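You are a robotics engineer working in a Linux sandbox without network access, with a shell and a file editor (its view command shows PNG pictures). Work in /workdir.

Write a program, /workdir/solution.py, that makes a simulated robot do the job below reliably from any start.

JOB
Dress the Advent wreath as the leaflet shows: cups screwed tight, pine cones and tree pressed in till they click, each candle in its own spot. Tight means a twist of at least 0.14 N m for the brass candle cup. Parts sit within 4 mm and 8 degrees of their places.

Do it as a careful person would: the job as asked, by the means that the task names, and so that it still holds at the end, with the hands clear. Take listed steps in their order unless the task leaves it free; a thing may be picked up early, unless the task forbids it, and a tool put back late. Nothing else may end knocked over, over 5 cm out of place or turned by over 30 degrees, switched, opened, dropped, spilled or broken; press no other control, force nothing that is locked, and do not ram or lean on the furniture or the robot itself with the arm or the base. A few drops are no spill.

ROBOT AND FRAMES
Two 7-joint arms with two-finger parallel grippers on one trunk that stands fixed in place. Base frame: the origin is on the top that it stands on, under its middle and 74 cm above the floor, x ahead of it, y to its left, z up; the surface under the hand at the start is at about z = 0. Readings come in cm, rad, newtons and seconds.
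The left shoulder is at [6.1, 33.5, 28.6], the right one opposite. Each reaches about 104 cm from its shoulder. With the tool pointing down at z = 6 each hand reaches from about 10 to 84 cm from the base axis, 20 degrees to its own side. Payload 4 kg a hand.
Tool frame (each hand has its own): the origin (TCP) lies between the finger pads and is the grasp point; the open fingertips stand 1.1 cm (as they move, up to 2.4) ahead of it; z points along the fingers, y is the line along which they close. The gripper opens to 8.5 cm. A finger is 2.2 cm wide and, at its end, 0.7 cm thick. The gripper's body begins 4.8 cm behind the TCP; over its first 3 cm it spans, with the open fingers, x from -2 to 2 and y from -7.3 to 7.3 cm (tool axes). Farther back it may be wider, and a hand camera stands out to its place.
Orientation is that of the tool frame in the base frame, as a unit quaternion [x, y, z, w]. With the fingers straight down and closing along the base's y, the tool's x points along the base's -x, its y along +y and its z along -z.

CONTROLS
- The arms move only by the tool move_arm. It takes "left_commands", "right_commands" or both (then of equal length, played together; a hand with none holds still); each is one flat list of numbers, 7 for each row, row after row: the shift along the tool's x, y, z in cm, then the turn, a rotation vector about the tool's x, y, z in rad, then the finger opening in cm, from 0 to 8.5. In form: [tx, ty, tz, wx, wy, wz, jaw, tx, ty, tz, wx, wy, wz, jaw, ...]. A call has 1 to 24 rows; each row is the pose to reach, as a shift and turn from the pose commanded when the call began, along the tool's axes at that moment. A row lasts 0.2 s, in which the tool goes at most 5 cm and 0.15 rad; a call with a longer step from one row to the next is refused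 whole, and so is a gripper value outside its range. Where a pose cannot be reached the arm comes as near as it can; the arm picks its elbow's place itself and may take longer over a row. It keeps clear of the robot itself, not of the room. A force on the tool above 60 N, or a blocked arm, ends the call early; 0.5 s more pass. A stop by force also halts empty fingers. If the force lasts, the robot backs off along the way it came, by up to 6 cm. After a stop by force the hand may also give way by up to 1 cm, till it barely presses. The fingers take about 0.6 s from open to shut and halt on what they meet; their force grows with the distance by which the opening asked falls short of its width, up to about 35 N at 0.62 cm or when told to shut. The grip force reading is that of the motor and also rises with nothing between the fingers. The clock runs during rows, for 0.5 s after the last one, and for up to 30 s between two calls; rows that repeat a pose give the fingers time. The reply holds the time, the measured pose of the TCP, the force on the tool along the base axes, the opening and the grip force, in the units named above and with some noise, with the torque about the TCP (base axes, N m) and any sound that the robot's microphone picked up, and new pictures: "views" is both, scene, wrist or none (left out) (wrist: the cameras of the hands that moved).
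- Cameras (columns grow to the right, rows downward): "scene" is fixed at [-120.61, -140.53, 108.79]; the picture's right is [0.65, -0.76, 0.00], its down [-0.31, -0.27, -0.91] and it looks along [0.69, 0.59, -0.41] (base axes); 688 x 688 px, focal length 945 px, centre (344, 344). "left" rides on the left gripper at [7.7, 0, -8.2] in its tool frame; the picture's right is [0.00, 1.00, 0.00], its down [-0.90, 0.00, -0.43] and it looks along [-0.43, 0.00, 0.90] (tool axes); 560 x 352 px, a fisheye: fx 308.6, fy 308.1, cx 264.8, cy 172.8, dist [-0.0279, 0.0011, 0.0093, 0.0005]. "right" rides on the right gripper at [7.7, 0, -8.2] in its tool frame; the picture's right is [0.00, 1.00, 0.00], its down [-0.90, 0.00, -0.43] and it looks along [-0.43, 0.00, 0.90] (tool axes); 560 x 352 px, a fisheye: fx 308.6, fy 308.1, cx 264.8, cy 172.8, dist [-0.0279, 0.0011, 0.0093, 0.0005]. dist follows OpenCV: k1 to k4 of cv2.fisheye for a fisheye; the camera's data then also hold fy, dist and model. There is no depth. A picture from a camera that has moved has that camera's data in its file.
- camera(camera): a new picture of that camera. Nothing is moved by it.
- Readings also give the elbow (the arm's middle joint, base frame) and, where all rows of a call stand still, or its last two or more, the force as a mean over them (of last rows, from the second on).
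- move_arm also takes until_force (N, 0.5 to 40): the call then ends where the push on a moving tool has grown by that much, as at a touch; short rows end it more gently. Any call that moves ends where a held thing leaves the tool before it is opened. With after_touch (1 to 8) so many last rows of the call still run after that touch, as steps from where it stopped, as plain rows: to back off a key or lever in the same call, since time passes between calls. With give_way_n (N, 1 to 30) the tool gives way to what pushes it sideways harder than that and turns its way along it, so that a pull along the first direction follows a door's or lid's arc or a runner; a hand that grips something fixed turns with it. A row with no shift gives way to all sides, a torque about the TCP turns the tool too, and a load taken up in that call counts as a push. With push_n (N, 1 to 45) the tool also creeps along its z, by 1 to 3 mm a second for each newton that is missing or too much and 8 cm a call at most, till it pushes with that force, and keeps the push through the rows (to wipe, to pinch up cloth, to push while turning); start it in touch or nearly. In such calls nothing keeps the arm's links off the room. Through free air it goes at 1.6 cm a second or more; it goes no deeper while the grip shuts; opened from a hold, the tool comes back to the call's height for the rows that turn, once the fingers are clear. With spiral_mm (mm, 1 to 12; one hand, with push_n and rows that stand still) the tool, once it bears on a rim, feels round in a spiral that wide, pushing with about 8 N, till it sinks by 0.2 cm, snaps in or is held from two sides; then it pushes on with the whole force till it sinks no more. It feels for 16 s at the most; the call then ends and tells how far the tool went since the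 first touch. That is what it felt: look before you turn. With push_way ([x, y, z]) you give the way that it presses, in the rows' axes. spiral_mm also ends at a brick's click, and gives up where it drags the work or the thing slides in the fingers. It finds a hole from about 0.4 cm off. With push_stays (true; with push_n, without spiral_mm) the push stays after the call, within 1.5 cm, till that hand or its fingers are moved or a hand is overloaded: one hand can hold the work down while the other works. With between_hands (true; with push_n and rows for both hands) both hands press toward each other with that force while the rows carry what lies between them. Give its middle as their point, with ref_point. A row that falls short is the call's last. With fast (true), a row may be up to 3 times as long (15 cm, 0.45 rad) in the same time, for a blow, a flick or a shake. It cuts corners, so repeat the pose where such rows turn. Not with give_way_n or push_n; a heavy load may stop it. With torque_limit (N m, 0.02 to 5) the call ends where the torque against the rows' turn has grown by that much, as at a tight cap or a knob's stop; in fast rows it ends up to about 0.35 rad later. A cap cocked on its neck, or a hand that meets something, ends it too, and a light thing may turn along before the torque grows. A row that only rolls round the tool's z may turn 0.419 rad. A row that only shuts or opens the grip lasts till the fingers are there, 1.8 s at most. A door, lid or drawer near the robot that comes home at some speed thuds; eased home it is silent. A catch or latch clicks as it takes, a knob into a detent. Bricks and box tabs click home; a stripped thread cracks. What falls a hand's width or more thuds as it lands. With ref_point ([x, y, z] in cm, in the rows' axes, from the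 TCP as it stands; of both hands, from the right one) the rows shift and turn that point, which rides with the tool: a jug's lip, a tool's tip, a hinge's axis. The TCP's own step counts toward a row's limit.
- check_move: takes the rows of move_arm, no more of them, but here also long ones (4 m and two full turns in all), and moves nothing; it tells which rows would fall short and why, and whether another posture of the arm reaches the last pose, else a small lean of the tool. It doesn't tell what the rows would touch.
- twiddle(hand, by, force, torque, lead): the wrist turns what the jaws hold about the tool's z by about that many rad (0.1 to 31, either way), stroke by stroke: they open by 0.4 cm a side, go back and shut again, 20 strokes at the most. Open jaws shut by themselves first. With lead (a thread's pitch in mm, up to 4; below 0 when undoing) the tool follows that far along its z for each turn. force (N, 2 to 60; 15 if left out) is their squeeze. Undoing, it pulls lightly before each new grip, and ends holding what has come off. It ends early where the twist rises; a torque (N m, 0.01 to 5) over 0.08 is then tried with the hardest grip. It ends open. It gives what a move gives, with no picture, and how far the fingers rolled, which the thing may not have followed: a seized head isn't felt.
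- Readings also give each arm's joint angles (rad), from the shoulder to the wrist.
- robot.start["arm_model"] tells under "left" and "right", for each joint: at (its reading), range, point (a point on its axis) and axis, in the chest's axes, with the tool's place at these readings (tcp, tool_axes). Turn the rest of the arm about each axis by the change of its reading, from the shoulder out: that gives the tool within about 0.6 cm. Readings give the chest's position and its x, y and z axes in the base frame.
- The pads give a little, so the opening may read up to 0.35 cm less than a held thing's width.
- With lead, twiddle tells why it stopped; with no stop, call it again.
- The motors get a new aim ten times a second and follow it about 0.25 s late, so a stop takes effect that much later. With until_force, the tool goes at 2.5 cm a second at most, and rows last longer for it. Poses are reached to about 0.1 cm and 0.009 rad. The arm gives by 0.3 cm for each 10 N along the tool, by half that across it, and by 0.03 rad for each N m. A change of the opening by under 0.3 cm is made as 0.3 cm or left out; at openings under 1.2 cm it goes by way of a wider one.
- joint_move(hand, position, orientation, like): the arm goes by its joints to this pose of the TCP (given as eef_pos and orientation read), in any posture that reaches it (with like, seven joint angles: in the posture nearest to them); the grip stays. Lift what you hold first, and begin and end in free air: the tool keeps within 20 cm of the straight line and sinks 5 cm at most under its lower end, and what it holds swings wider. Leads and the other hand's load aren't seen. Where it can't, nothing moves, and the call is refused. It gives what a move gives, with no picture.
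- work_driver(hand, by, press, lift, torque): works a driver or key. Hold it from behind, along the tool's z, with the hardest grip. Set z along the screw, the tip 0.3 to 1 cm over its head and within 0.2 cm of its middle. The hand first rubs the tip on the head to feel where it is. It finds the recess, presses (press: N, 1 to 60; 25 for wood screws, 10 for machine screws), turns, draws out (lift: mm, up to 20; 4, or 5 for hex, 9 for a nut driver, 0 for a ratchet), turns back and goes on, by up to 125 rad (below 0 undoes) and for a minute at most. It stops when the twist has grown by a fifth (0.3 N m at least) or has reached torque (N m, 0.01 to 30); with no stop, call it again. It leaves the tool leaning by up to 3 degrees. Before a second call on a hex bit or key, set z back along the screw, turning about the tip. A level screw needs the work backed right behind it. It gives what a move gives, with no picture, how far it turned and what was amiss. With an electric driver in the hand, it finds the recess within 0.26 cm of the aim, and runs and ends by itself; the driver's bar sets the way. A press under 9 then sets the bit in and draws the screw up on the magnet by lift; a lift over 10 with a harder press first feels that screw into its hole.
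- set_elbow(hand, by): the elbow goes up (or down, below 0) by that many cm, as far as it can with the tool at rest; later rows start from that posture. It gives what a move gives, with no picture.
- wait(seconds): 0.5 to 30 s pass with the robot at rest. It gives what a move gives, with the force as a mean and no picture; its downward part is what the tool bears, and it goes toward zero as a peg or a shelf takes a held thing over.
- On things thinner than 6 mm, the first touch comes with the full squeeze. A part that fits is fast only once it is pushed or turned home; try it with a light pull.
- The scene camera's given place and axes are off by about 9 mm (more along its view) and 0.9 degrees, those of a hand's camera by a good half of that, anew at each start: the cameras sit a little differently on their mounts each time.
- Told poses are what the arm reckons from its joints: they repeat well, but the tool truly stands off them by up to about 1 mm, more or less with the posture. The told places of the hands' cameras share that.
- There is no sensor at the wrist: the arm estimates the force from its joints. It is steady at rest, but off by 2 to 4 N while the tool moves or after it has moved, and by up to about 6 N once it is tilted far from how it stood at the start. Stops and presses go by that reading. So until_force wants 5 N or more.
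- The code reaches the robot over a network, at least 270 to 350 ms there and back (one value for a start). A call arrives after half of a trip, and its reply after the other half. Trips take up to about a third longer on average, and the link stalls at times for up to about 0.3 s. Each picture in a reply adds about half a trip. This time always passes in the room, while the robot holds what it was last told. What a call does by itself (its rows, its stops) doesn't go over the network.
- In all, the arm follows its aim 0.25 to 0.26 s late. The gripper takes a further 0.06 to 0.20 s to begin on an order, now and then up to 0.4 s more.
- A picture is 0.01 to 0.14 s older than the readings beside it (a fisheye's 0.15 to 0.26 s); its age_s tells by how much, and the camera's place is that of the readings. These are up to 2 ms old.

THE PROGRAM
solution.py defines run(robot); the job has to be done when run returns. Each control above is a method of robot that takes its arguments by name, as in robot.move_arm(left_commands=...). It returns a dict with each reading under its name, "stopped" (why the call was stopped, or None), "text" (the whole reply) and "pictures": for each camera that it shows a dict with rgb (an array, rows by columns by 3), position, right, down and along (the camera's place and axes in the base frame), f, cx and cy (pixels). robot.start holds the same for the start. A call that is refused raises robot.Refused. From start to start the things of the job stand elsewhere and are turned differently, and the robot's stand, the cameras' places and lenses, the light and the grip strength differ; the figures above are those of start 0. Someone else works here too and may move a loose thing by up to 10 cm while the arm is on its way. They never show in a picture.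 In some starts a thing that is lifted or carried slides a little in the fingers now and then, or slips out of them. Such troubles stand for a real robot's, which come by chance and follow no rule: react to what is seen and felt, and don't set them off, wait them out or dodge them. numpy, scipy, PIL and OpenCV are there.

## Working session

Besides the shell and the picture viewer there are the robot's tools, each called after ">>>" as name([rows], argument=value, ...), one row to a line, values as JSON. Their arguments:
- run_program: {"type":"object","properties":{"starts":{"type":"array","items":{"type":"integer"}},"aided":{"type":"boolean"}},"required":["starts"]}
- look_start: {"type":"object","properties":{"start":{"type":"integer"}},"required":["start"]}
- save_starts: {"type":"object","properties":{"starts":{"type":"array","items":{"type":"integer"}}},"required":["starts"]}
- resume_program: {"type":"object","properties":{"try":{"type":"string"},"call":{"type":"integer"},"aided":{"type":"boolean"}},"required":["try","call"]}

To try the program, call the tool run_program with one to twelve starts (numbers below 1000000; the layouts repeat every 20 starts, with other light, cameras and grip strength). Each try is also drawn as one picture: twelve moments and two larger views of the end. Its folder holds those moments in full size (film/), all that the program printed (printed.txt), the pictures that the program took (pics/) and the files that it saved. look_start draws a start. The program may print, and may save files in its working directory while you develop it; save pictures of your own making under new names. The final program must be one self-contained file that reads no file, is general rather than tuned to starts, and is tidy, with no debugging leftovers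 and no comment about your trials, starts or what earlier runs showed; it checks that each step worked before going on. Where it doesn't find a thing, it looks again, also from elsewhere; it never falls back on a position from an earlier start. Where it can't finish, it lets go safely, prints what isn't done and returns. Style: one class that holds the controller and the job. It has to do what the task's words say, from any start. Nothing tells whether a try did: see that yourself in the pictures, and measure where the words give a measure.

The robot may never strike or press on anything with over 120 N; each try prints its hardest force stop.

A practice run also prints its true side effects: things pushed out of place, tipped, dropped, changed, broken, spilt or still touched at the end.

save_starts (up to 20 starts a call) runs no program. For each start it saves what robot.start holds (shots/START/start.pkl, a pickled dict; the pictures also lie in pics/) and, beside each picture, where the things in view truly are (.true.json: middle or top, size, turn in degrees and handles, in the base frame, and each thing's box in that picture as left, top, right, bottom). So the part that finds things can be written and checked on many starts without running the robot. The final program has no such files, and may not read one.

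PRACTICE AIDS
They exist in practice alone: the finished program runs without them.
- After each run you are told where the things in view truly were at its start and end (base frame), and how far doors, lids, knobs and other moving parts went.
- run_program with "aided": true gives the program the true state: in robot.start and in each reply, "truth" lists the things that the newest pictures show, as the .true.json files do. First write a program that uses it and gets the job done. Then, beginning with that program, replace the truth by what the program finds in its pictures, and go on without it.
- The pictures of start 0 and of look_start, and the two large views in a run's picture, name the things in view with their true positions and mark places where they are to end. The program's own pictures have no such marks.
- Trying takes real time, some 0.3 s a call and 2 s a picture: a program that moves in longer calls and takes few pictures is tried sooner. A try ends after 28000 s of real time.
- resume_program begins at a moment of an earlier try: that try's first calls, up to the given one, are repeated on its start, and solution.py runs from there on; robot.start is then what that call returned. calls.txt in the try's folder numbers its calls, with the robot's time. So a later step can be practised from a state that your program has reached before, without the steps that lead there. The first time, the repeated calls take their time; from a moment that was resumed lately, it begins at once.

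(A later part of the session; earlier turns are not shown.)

View /workdir/pics/scenes.png

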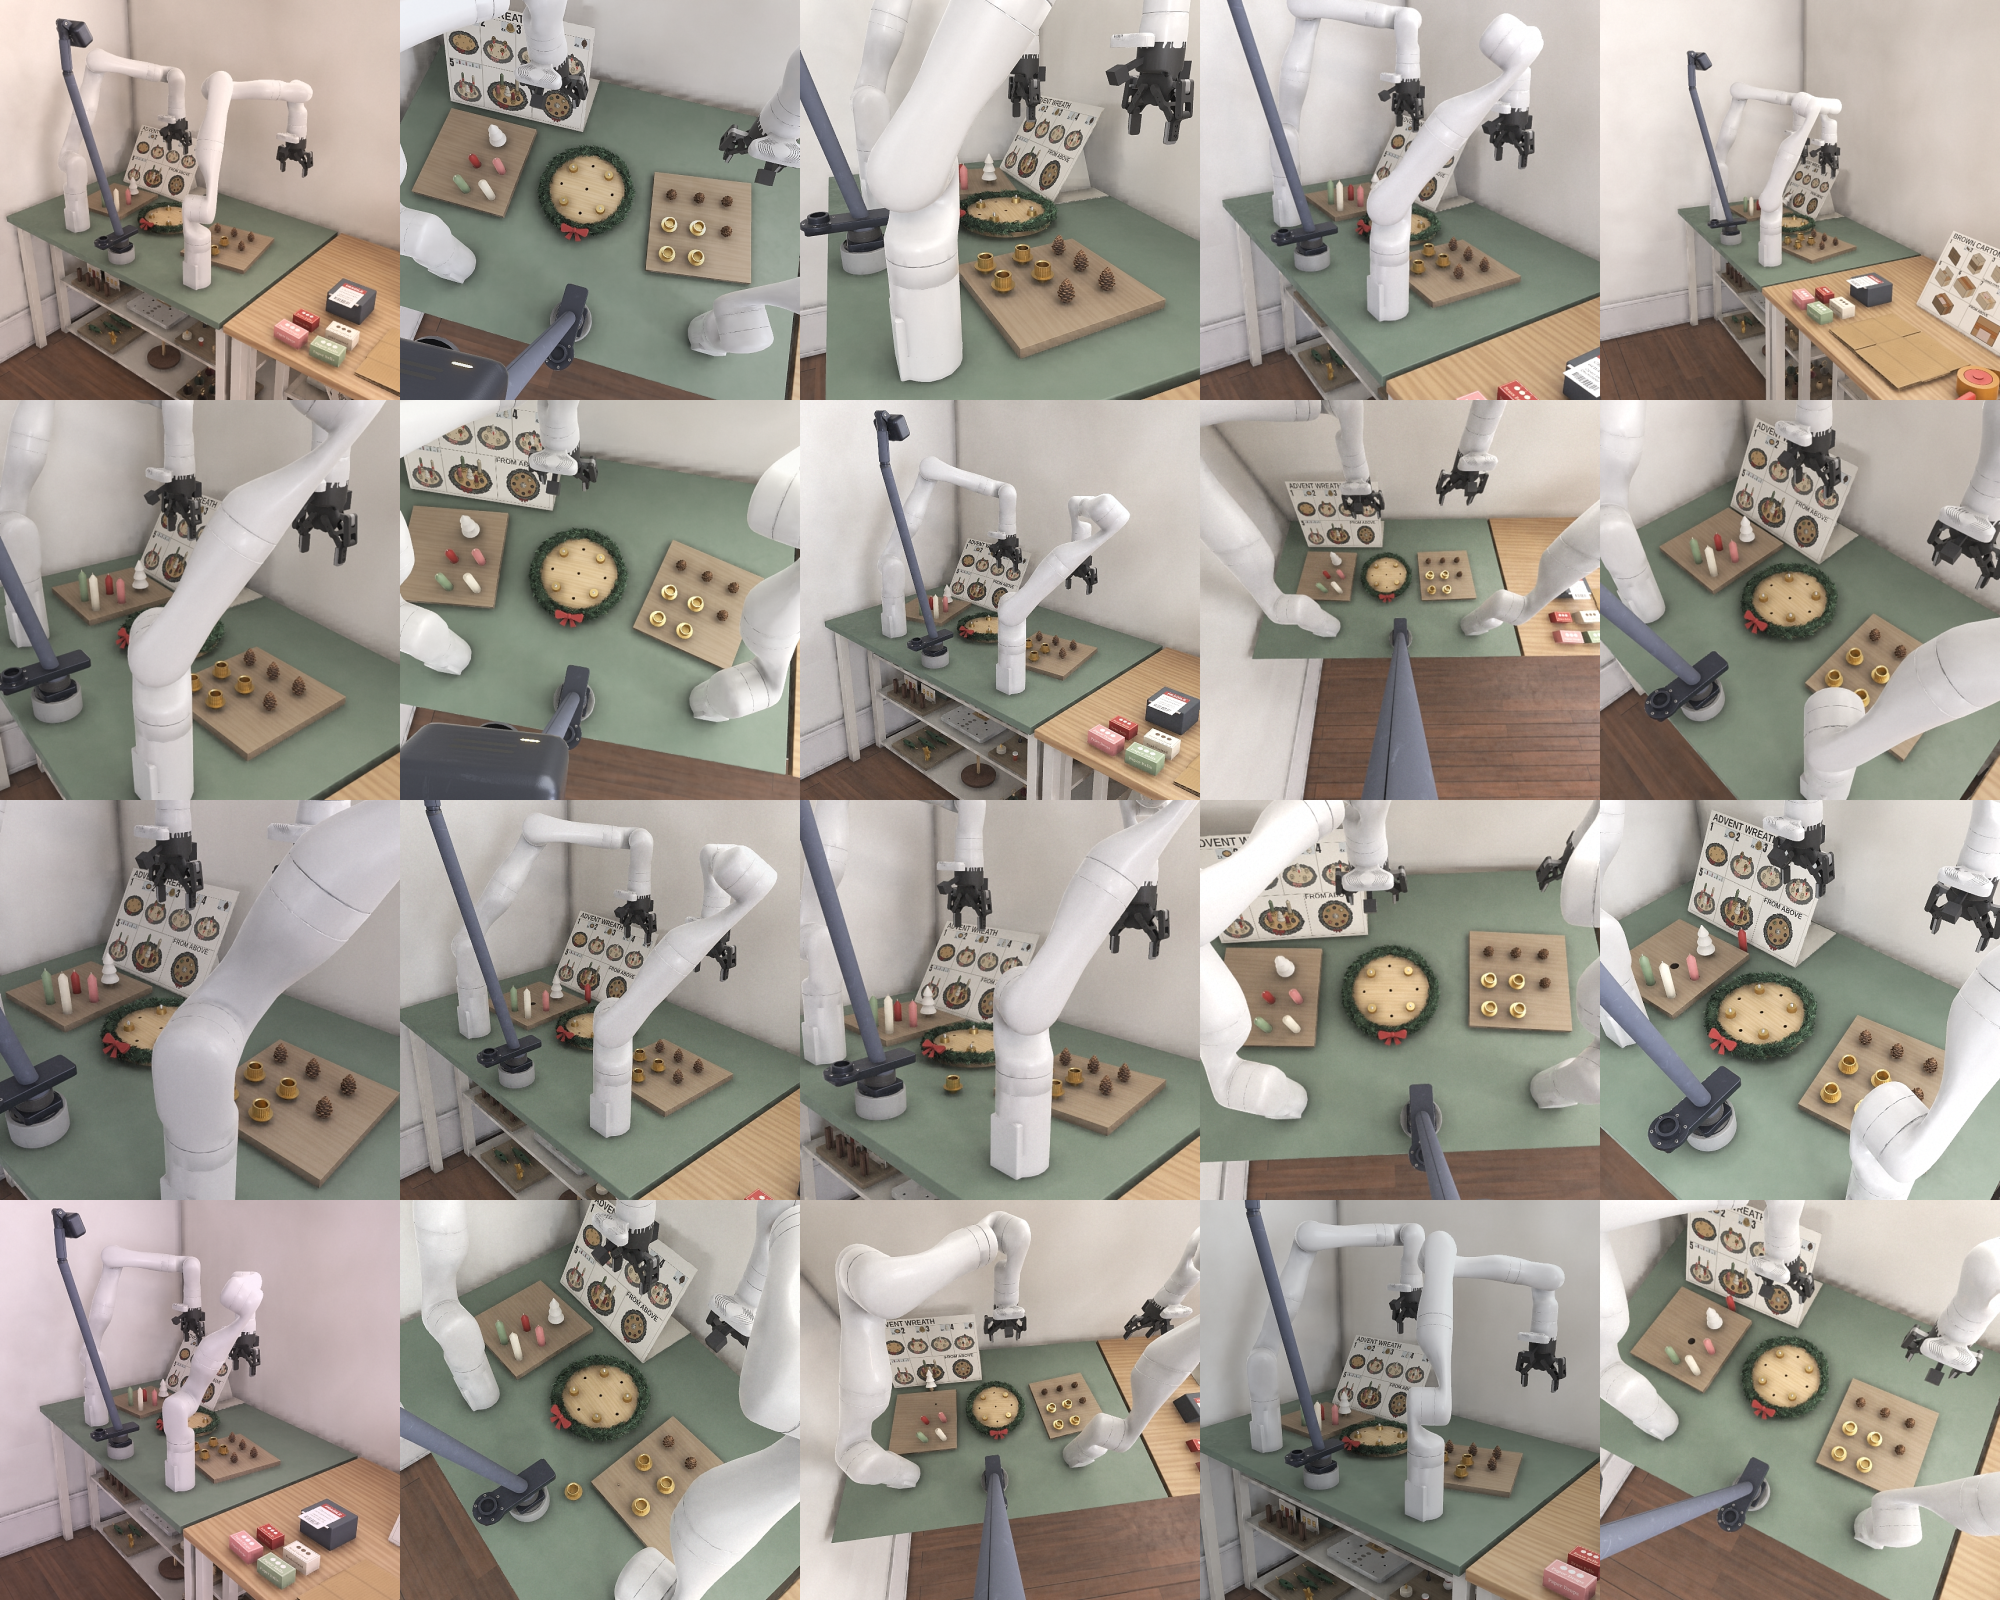

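```bash
cd /workdir && mkdir -p dev && cat > dev/truth.py <<'E'
import json,pickle,numpy as np
def truth(s):
    T={}
    for c in ['scene','left','right']:
        for t in json.load(open(f'/workdir/shots/{s%20}/pics/000_{c}.true.json'))['things']:
            T[(t['name'],tuple(t['centre']))]=t
    return list(T.values())
E
python3 -c "
import sys;sys.path.insert(0,'dev')
from truth import *
for s in range(20):
    T=truth(s)
    print(s,len(T),set(t['name'] for t in T)-{'fir wreath','cream advent candle','green advent candle','pink advent candle','red advent candle','brass candle cup','pine cone','white wooden tree','wreath leaflet','second wreath parts board'})
    print('    ',' | '.join(f\"{t['name'].split()[-1]} {t['centre']}\" for t in T if 'cup' in t['name'] or 'cone' in t['name']))
    print('    ',' | '.join(f\"{t['name'].split()[0]} {t['foot_top_z']} {t['size']} t{t['tilt']}\" for t in T if 'advent' in t['name'] or 'tree' in t['name'] or 'fir' in t['name']))
"
python3 -c "
import pickle,cv2,numpy as np
ims=[]
for s in [0,2,5,8,12,16]:
    st=pickle.load(open(f'/workdir/shots/{s}/start.pkl','rb'))
    ims.append(cv2.resize(st['pictures']['left']['rgb'][::-1,::-1],None,fx=1.6,fy=1.6,interpolation=cv2.INTER_CUBIC))
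m=np.vstack([np.hstack(ims[i*2:i*2+2]) for i in range(3)])
cv2.imwrite('/workdir/pics/lefts.png',m[...,::-1])
"
```

```text
0 16 set()
     cup [20.7, -20.2, 3.5] | cup [22.0, -27.6, 3.5] | cup [28.6, -18.8, 3.5] | cup [29.9, -26.2, 3.5] | cone [37.0, -17.4, 3.2] | cone [38.3, -24.7, 3.2] | cone [39.6, -32.1, 3.2] | cone [31.2, -33.6, 3.2]
     fir [-0.2, 5.4] [28.4, 29.4, 5.5] t0 | cream [0.2, 12.2] [2.2, 2.2, 12.0] t0 | green [0.2, 10.7] [2.2, 2.2, 10.5] t0 | pink [0.2, 9.2] [2.2, 2.2, 9.0] t0 | red [0.2, 7.7] [2.2, 2.2, 7.5] t0 | white [0.4, 11.4] [4.8, 4.8, 11.0] t0
1 16 set()
     cup [22.4, -19.1, 3.5] | cup [23.4, -26.5, 3.5] | cup [30.3, -18.0, 3.5] | cup [31.3, -25.4, 3.5] | cone [38.7, -16.8, 3.2] | cone [39.7, -24.2, 3.2] | cone [40.8, -31.7, 3.2] | cone [32.4, -32.8, 3.2]
     fir [-0.2, 5.4] [28.4, 29.4, 5.5] t0 | cream [0.2, 12.2] [2.2, 2.2, 12.0] t0 | green [0.2, 10.7] [2.2, 2.2, 10.5] t0 | pink [0.2, 9.2] [2.2, 2.2, 9.0] t0 | red [0.2, 7.7] [2.2, 2.2, 7.5] t0 | white [0.4, 11.4] [4.8, 4.8, 11.0] t0
2 16 set()
     cup [20.5, -15.6, 3.5] | cup [21.1, -23.1, 3.5] | cup [28.5, -14.9, 3.5] | cup [29.1, -22.4, 3.5] | cone [36.9, -14.2, 3.2] | cone [37.6, -21.7, 3.2] | cone [38.2, -29.1, 3.2] | cone [29.7, -29.9, 3.2]
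     fir [-0.2, 5.4] [28.4, 29.4, 5.5] t0 | cream [0.2, 12.2] [2.2, 2.2, 12.0] t0 | green [0.2, 10.7] [2.2, 2.2, 10.5] t0 | pink [0.2, 9.2] [2.2, 2.2, 9.0] t0 | red [0.2, 7.7] [2.2, 2.2, 7.5] t0 | white [0.4, 11.4] [4.8, 4.8, 11.0] t0
3 16 set()
     cup [21.0, -15.9, 3.5] | cup [20.7, -23.3, 3.5] | cup [29.0, -16.2, 3.5] | cup [28.7, -23.7, 3.5] | cone [37.5, -16.6, 3.2] | cone [37.2, -24.1, 3.2] | cone [36.9, -31.6, 3.2] | cone [28.4, -31.2, 3.2]
     fir [-0.2, 5.4] [28.4, 29.4, 5.5] t0 | cream [0.2, 12.2] [2.2, 2.2, 12.0] t0 | green [0.2, 10.7] [2.2, 2.2, 10.5] t0 | pink [0.2, 9.2] [2.2, 2.2, 9.0] t0 | red [0.2, 7.7] [2.2, 2.2, 7.5] t0 | white [0.4, 11.4] [4.8, 4.8, 11.0] t0
4 16 set()
     cup [20.6, -19.7, 3.5] | cup [22.3, -27.0, 3.5] | cup [28.4, -17.9, 3.5] | cup [30.0, -25.2, 3.5] | cone [36.6, -16.0, 3.2] | cone [38.3, -23.3, 3.2] | cone [40.0, -30.6, 3.2] | cone [31.7, -32.5, 3.2]
     fir [-0.2, 5.4] [28.4, 29.4, 5.5] t0 | cream [0.2, 12.2] [2.2, 2.2, 12.0] t0 | green [0.2, 10.7] [2.2, 2.2, 10.5] t0 | pink [0.2, 9.2] [2.2, 2.2, 9.0] t0 | red [0.2, 7.7] [2.2, 2.2, 7.5] t0 | white [-1.7, 9.2] [4.8, 4.8, 11.0] t50
5 16 set()
     cup [25.0, -13.3, 3.5] | cup [25.4, -20.8, 3.5] | cup [33.0, -12.9, 3.5] | cup [33.4, -20.4, 3.5] | cone [41.5, -12.4, 3.2] | cone [41.9, -19.9, 3.2] | cone [42.3, -27.4, 3.2] | cone [33.8, -27.9, 3.2]
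     fir [-0.2, 5.4] [28.4, 29.4, 5.5] t0 | cream [0.2, 12.2] [2.2, 2.2, 12.0] t0 | green [0.2, 10.7] [2.2, 2.2, 10.5] t0 | pink [0.2, 9.2] [2.2, 2.2, 9.0] t0 | red [0.2, 7.7] [2.2, 2.2, 7.5] t0 | white [0.4, 11.4] [4.8, 4.8, 11.0] t0
6 16 set()
     cup [24.3, -17.4, 3.5] | cup [22.4, -24.6, 3.5] | cup [32.0, -19.5, 3.5] | cup [30.1, -26.7, 3.5] | cone [40.3, -21.7, 3.2] | cone [38.3, -28.9, 3.2] | cone [36.4, -36.2, 3.2] | cone [28.2, -34.0, 3.2]
     fir [-0.2, 5.4] [28.4, 29.4, 5.5] t0 | cream [0.2, 12.2] [2.2, 2.2, 12.0] t0 | green [0.2, 10.7] [2.2, 2.2, 10.5] t0 | pink [0.2, 9.2] [2.2, 2.2, 9.0] t0 | red [0.2, 7.7] [2.2, 2.2, 7.5] t0 | white [0.4, 11.4] [4.8, 4.8, 11.0] t0
7 16 set()
     cup [22.4, -20.3, 3.5] | cup [23.6, -27.7, 3.5] | cup [30.2, -19.0, 3.5] | cup [31.5, -26.4, 3.5] | cone [38.6, -17.5, 3.2] | cone [39.9, -24.9, 3.2] | cone [41.2, -32.3, 3.2] | cone [32.8, -33.7, 3.2]
     fir [-0.2, 5.4] [28.4, 29.4, 5.5] t0 | cream [0.2, 12.2] [2.2, 2.2, 12.0] t0 | green [0.2, 10.7] [2.2, 2.2, 10.5] t0 | pink [0.2, 9.2] [2.2, 2.2, 9.0] t0 | red [0.2, 7.7] [2.2, 2.2, 7.5] t0 | white [0.4, 11.4] [4.8, 4.8, 11.0] t0
8 16 set()
     cup [23.0, -15.5, 3.5] | cup [23.2, -23.0, 3.5] | cup [31.0, -15.2, 3.5] | cup [31.2, -22.7, 3.5] | cone [39.5, -15.0, 3.2] | cone [39.7, -22.5, 3.2] | cone [39.9, -30.0, 3.2] | cone [31.4, -30.2, 3.2]
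     fir [-0.2, 5.4] [28.4, 29.4, 5.5] t0 | cream [0.2, 12.2] [2.2, 2.2, 12.0] t0 | green [0.2, 10.7] [2.2, 2.2, 10.5] t0 | pink [0.2, 9.2] [2.2, 2.2, 9.0] t0 | red [0.2, 7.7] [2.2, 2.2, 7.5] t0 | white [0.4, 11.4] [4.8, 4.8, 11.0] t0
9 16 set()
     cup [23.9, -19.0, 3.5] | cup [24.3, -26.5, 3.5] | cup [31.9, -18.6, 3.5] | cup [32.3, -26.1, 3.5] | cone [40.4, -18.2, 3.2] | cone [40.8, -25.7, 3.2] | cone [41.1, -33.2, 3.2] | cone [32.6, -33.6, 3.2]
     fir [-0.2, 5.4] [28.4, 29.4, 5.5] t0 | cream [0.2, 12.2] [2.2, 2.2, 12.0] t0 | green [0.2, 10.7] [2.2, 2.2, 10.5] t0 | pink [0.2, 9.2] [2.2, 2.2, 9.0] t0 | red [0.2, 7.7] [2.2, 2.2, 7.5] t0 | white [0.4, 11.4] [4.8, 4.8, 11.0] t0
10 16 set()
     cup [26.4, -20.2, 3.5] | cup [26.4, -27.7, 3.5] | cup [34.4, -20.2, 3.5] | cup [34.4, -27.7, 3.5] | cone [42.9, -20.2, 3.2] | cone [42.9, -27.7, 3.2] | cone [42.9, -35.2, 3.2] | cone [34.4, -35.2, 3.2]
     fir [-0.2, 5.4] [28.4, 29.4, 5.5] t0 | cream [0.2, 12.2] [2.2, 2.2, 12.0] t0 | green [0.2, 10.7] [2.2, 2.2, 10.5] t0 | pink [0.2, 9.2] [2.2, 2.2, 9.0] t0 | red [0.2, 7.7] [2.2, 2.2, 7.5] t0 | white [0.4, 11.4] [4.8, 4.8, 11.0] t0
11 16 set()
     cup [22.9, -17.7, 3.5] | cup [22.8, -25.2, 3.5] | cup [30.9, -17.9, 3.5] | cup [30.8, -25.4, 3.5] | cone [39.4, -18.0, 3.2] | cone [39.3, -25.5, 3.2] | cone [39.2, -33.0, 3.2] | cone [30.7, -32.9, 3.2]
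     fir [-0.2, 5.4] [28.4, 29.4, 5.5] t0 | cream [0.2, 12.2] [2.2, 2.2, 12.0] t0 | green [0.2, 10.7] [2.2, 2.2, 10.5] t0 | pink [0.2, 9.2] [2.2, 2.2, 9.0] t0 | red [0.0, 7.5] [2.2, 2.2, 7.5] t0 | white [0.4, 11.4] [4.8, 4.8, 11.0] t0
12 16 set()
     cup [15.5, -4.1, 1.7] | cup [26.4, -23.3, 3.5] | cup [33.4, -14.9, 3.5] | cup [34.3, -22.4, 3.5] | cone [41.9, -13.9, 3.2] | cone [42.8, -21.4, 3.2] | cone [43.7, -28.8, 3.2] | cone [35.2, -29.8, 3.2]
     fir [-0.2, 5.4] [28.4, 29.4, 5.5] t0 | cream [0.2, 12.2] [2.2, 2.2, 12.0] t0 | green [0.2, 10.7] [2.2, 2.2, 10.5] t0 | pink [0.2, 9.2] [2.2, 2.2, 9.0] t0 | red [0.2, 7.7] [2.2, 2.2, 7.5] t0 | white [0.4, 11.4] [4.8, 4.8, 11.0] t0
13 16 set()
     cup [27.2, -19.6, 3.5] | cup [26.5, -27.1, 3.5] | cup [35.1, -20.3, 3.5] | cup [34.4, -27.8, 3.5] | cone [43.6, -21.1, 3.2] | cone [42.9, -28.6, 3.2] | cone [42.2, -36.1, 3.2] | cone [33.7, -35.3, 3.2]
     fir [-0.2, 5.4] [28.4, 29.4, 5.5] t0 | cream [0.2, 12.2] [2.2, 2.2, 12.0] t0 | green [0.2, 10.7] [2.2, 2.2, 10.5] t0 | pink [0.2, 9.2] [2.2, 2.2, 9.0] t0 | red [0.2, 7.7] [2.2, 2.2, 7.5] t0 | white [0.4, 11.4] [4.8, 4.8, 11.0] t0
14 16 set()
     cup [19.1, -15.0, 3.5] | cup [20.1, -22.4, 3.5] | cup [27.0, -13.9, 3.5] | cup [28.1, -21.3, 3.5] | cone [35.4, -12.6, 3.2] | cone [36.5, -20.1, 3.2] | cone [37.5, -27.5, 3.2] | cone [29.1, -28.7, 3.2]
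     fir [-0.2, 5.4] [28.4, 29.4, 5.5] t0 | cream [0.2, 12.2] [2.2, 2.2, 12.0] t0 | green [0.2, 10.7] [2.2, 2.2, 10.5] t0 | pink [0.2, 9.2] [2.2, 2.2, 9.0] t0 | red [0.0, 7.5] [2.2, 2.2, 7.5] t0 | white [0.4, 11.4] [4.8, 4.8, 11.0] t0
15 16 set()
     cup [22.0, -17.8, 3.5] | cup [21.2, -25.2, 3.5] | cup [29.9, -18.6, 3.5] | cup [29.1, -26.1, 3.5] | cone [38.4, -19.5, 3.2] | cone [37.6, -27.0, 3.2] | cone [36.8, -34.4, 3.2] | cone [28.4, -33.5, 3.2]
     fir [-0.2, 5.4] [28.4, 29.4, 5.5] t0 | cream [0.2, 12.2] [2.2, 2.2, 12.0] t0 | green [0.2, 10.7] [2.2, 2.2, 10.5] t0 | pink [0.2, 9.2] [2.2, 2.2, 9.0] t0 | red [0.2, 7.7] [2.2, 2.2, 7.5] t0 | white [0.4, 11.4] [4.8, 4.8, 11.0] t0
16 16 set()
     cup [9.6, -5.0, 1.7] | cup [19.3, -17.9, 3.5] | cup [27.0, -10.0, 3.5] | cup [27.3, -17.5, 3.5] | cone [35.5, -9.6, 3.2] | cone [35.8, -17.1, 3.2] | cone [36.2, -24.6, 3.2] | cone [27.7, -25.0, 3.2]
     fir [-0.2, 5.4] [28.4, 29.4, 5.5] t0 | cream [0.2, 12.2] [2.2, 2.2, 12.0] t0 | green [0.2, 10.7] [2.2, 2.2, 10.5] t0 | pink [0.2, 9.2] [2.2, 2.2, 9.0] t0 | red [0.2, 7.7] [2.2, 2.2, 7.5] t0 | white [0.4, 11.4] [4.8, 4.8, 11.0] t0
17 16 set()
     cup [18.6, -28.9, 3.5] | cup [19.7, -36.3, 3.5] | cup [26.5, -27.8, 3.5] | cup [27.6, -35.2, 3.5] | cone [35.0, -26.6, 3.2] | cone [36.0, -34.0, 3.2] | cone [37.0, -41.4, 3.2] | cone [28.6, -42.6, 3.2]
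     fir [-0.2, 5.4] [28.4, 29.4, 5.5] t0 | cream [0.2, 12.2] [2.2, 2.2, 12.0] t0 | green [0.2, 10.7] [2.2, 2.2, 10.5] t0 | pink [0.2, 9.2] [2.2, 2.2, 9.0] t0 | red [0.2, 7.7] [2.2, 2.2, 7.5] t0 | white [-1.9, 9.8] [4.8, 4.8, 11.0] t47
18 16 set()
     cup [22.5, -23.9, 3.5] | cup [25.2, -30.8, 3.5] | cup [29.9, -20.9, 3.5] | cup [32.7, -27.9, 3.5] | cone [37.8, -17.8, 3.2] | cone [40.6, -24.7, 3.2] | cone [43.3, -31.7, 3.2] | cone [35.4, -34.8, 3.2]
     fir [-0.2, 5.4] [28.4, 29.4, 5.5] t0 | cream [0.2, 12.2] [2.2, 2.2, 12.0] t0 | green [0.2, 10.7] [2.2, 2.2, 10.5] t0 | pink [0.2, 9.2] [2.2, 2.2, 9.0] t0 | red [0.2, 7.7] [2.2, 2.2, 7.5] t0 | white [0.4, 11.4] [4.8, 4.8, 11.0] t0
19 16 set()
     cup [19.6, -17.2, 3.5] | cup [19.8, -24.7, 3.5] | cup [27.6, -16.9, 3.5] | cup [27.8, -24.4, 3.5] | cone [36.1, -16.7, 3.2] | cone [36.3, -24.2, 3.2] | cone [36.5, -31.7, 3.2] | cone [28.0, -31.9, 3.2]
     fir [-0.2, 5.4] [28.4, 29.4, 5.5] t0 | cream [0.2, 12.2] [2.2, 2.2, 12.0] t0 | green [0.2, 10.7] [2.2, 2.2, 10.5] t0 | pink [0.2, 9.2] [2.2, 2.2, 9.0] t0 | red [0.0, 7.5] [2.2, 2.2, 7.5] t0 | white [0.4, 11.4] [4.8, 4.8, 11.0] t0
```

View /workdir/pics/lefts.png

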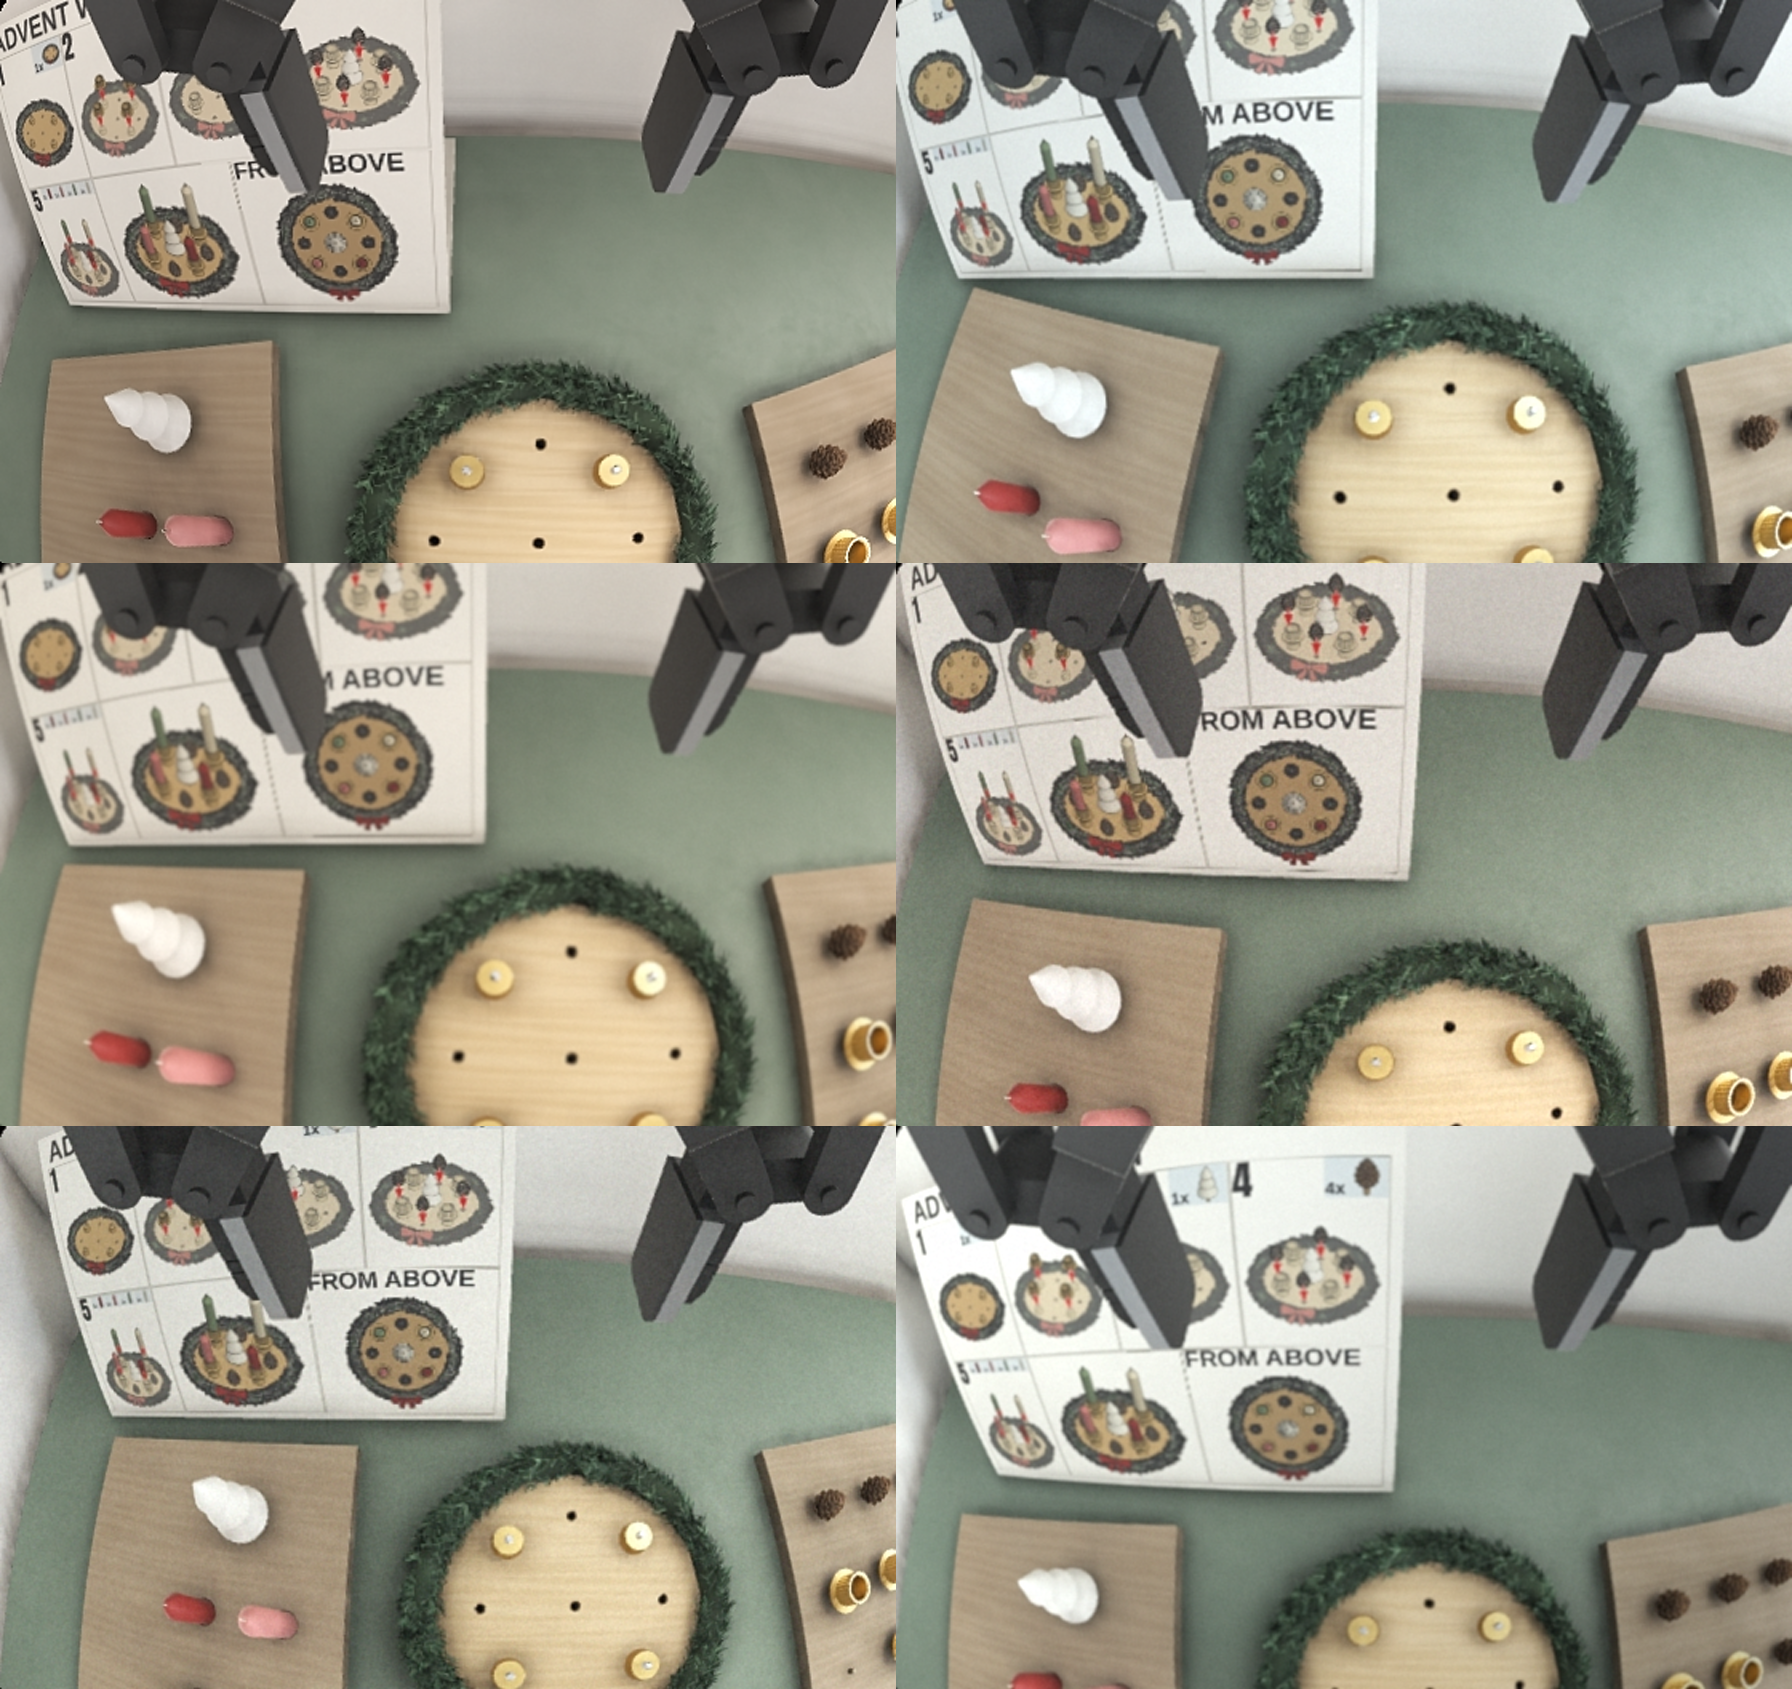

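```bash
cd /workdir && python3 -c "
import pickle,cv2,numpy as np
ims=[]
for s in [4,17,11,14,19,18]:
    st=pickle.load(open(f'/workdir/shots/{s}/start.pkl','rb'))
    ims.append(cv2.resize(st['pictures']['left']['rgb'][::-1,::-1],None,fx=1.6,fy=1.6,interpolation=cv2.INTER_CUBIC))
m=np.vstack([np.hstack(ims[i*2:i*2+2]) for i in range(3)])
cv2.imwrite('/workdir/pics/lefts.png',m[...,::-1])
import sys;sys.path.insert(0,'dev')
from truth import *
for s in (4,17):
    print([t for t in truth(s) if 'tree' in t['name'] or 'leaf' in t['name']])
"
```

```text
[{'name': 'white wooden tree', 'centre': [50.6, 43.2, 3.8], 'size': [4.8, 4.8, 11.0], 'yaw': -171.0, 'tilt': 50, 'foot_top_z': [-1.7, 9.2], 'box': [550, 145, 570, 195]}, {'name': 'wreath leaflet', 'centre': [61.1, 32.0, 13.3], 'size': [42.0, 19.3, 26.5], 'yaw': -89.0, 'tilt': 0, 'foot_top_z': [0.0, 26.5], 'box': [402, 163, 610, 365]}]
[{'name': 'white wooden tree', 'centre': [46.3, 25.5, 3.9], 'size': [4.8, 4.8, 11.0], 'yaw': 98.0, 'tilt': 47, 'foot_top_z': [-1.9, 9.8]}, {'name': 'wreath leaflet', 'centre': [56.5, 22.5, 13.3], 'size': [42.0, 19.3, 26.5], 'yaw': -90.0, 'tilt': 0, 'foot_top_z': [0.0, 26.5], 'box': [552, 152, 610, 258]}]
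```

View /workdir/pics/lefts.png

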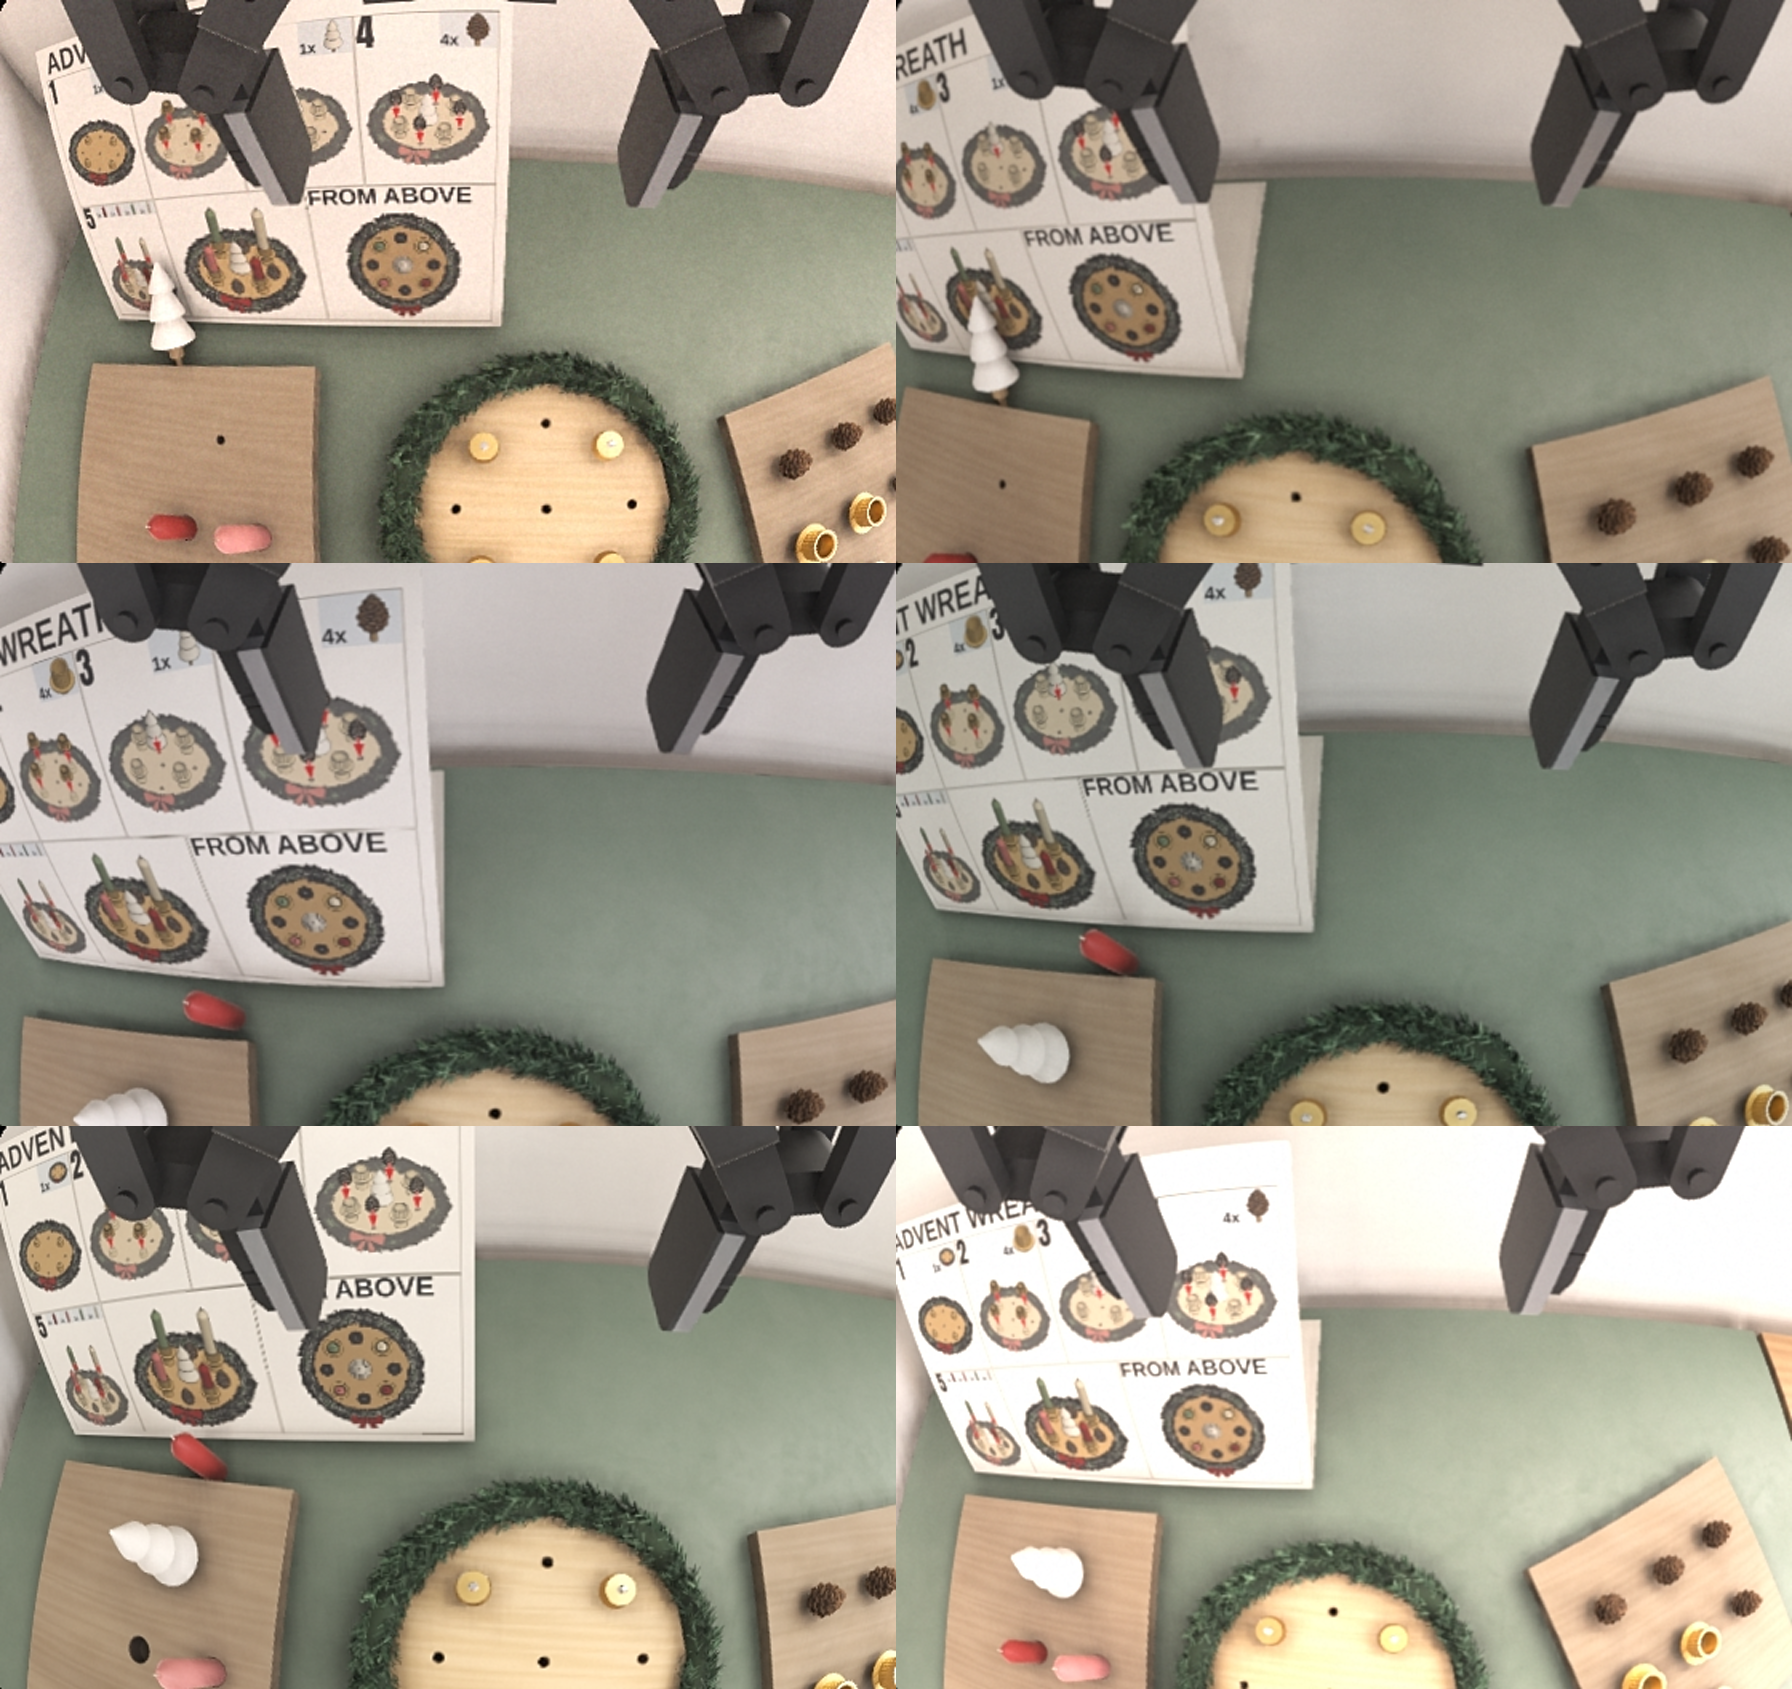

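```bash
cd /workdir && cat > dev/base0.py <<'E'
import numpy as np, cv2, pickle
from scipy.spatial.transform import Rotation as Rot
DOWN=np.diag([-1.,1.,-1.])
def rz(a): return Rot.from_rotvec([0,0,a]).as_matrix()
def ry(a): return Rot.from_rotvec([0,a,0]).as_matrix()
def rx(a): return Rot.from_rotvec([a,0,0]).as_matrix()
class B:
    def __init__(s,robot):
        s.r=robot; s.last=robot.start; s.jaw={h:min(8.5,robot.start[h+'_finger_gap']) for h in('left','right')}; s.log=[]
    def pose(s,h):
        return np.array(s.last[h+'_eef_pos'],float),Rot.from_quat(s.last[h+'_orientation']).as_matrix()
    def show(s,h,tag=''):
        L=s.last
        print(tag,h,'t',L['clock'],'p',L[h+'_eef_pos'],'q',L[h+'_orientation'],'F',L[h+'_wrist_force'],'T',L[h+'_torque'],'gap',L[h+'_finger_gap'],L[h+'_finger_force'],'j',L[h+'_joint angles'],'stop',L['stopped'])
    def go(s,h,p=None,R=None,jaw=None,step=4.,hold=0,**kw):
        while True:
            p0,R0=s.pose(h)
            p1=p0 if p is None else np.array(p,float); R1=R0 if R is None else R
            if jaw is not None: s.jaw[h]=jaw
            d=R0.T@(p1-p0); w=Rot.from_matrix(R0.T@R1).as_rotvec()
            n=max(1,int(np.ceil(max(np.linalg.norm(d)/step,np.linalg.norm(w)/0.14))))
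            m=min(n,24-hold)
            rows=[[*(d*i/n),*(w*i/n),s.jaw[h]] for i in range(1,m+1)]
            rows+=[rows[-1]]*hold
            s.last=s.r.move_arm(**{h+'_commands':[float(x) for r in rows for x in r]},**kw)
            if m==n or s.last['stopped']: return s.last
    def pic(s,h,tag=''):
        r=s.r.camera(camera=h)
        s.log.append(dict(tag=tag,hand=h,pic=r['pictures'][h],pose=s.pose(h),truth=r.get('truth'),gap=s.last[h+'_finger_gap'] if h!='scene' else None) if h!='scene' else dict(tag=tag,hand=h,pic=r['pictures'][h]))
        return r
    def save(s): pickle.dump(s.log,open('log.pkl','wb'))
E
cat dev/base0.py > solution.py; cat >> solution.py <<'E'
def run(robot):
    b=B(robot)
    print(robot.start['truth'])
    b.go('left',[40,30,26],ry(-0.55)@DOWN); b.show('left'); print(b.last['text']); r=b.pic('left','leaflet'); print(r.keys(), r['text'])
    b.go('left',[46,20,18],ry(-0.55)@DOWN); b.show('left'); b.pic('left','leaflet2')
    b.go('left',[36,34,28],DOWN); b.show('left'); b.pic('left','lboard')
    b.go('left',[36,30,28],DOWN)
    b.go('right',[33,-26,22],DOWN); b.show('right'); b.pic('right','rboard')
    b.go('right',[33,7,22],DOWN); b.show('right'); b.pic('right','wreath')
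    b.go('right',[33,7,12],DOWN); b.show('right'); b.pic('right','wreath')
    b.go('right',[39,1.5,7],DOWN); b.show('right'); b.pic('right','wreath')
    b.go('right',[33,7,14],DOWN)
    b.go('right',[30,-20,14],DOWN)
    b.go('right',[34,-18.8,8.5],DOWN); b.show('right'); b.pic('right','cup')
    b.go('right',[34,-18.8,20],DOWN)
    b.go('right',[30,-10,20],rz(0.8)@DOWN); b.show('right')
    b.go('right',[30,-5,16],rz(1.57)@DOWN); b.show('right'); b.pic('right','wreath')
    b.save()
E
```

```text
(no output)
```

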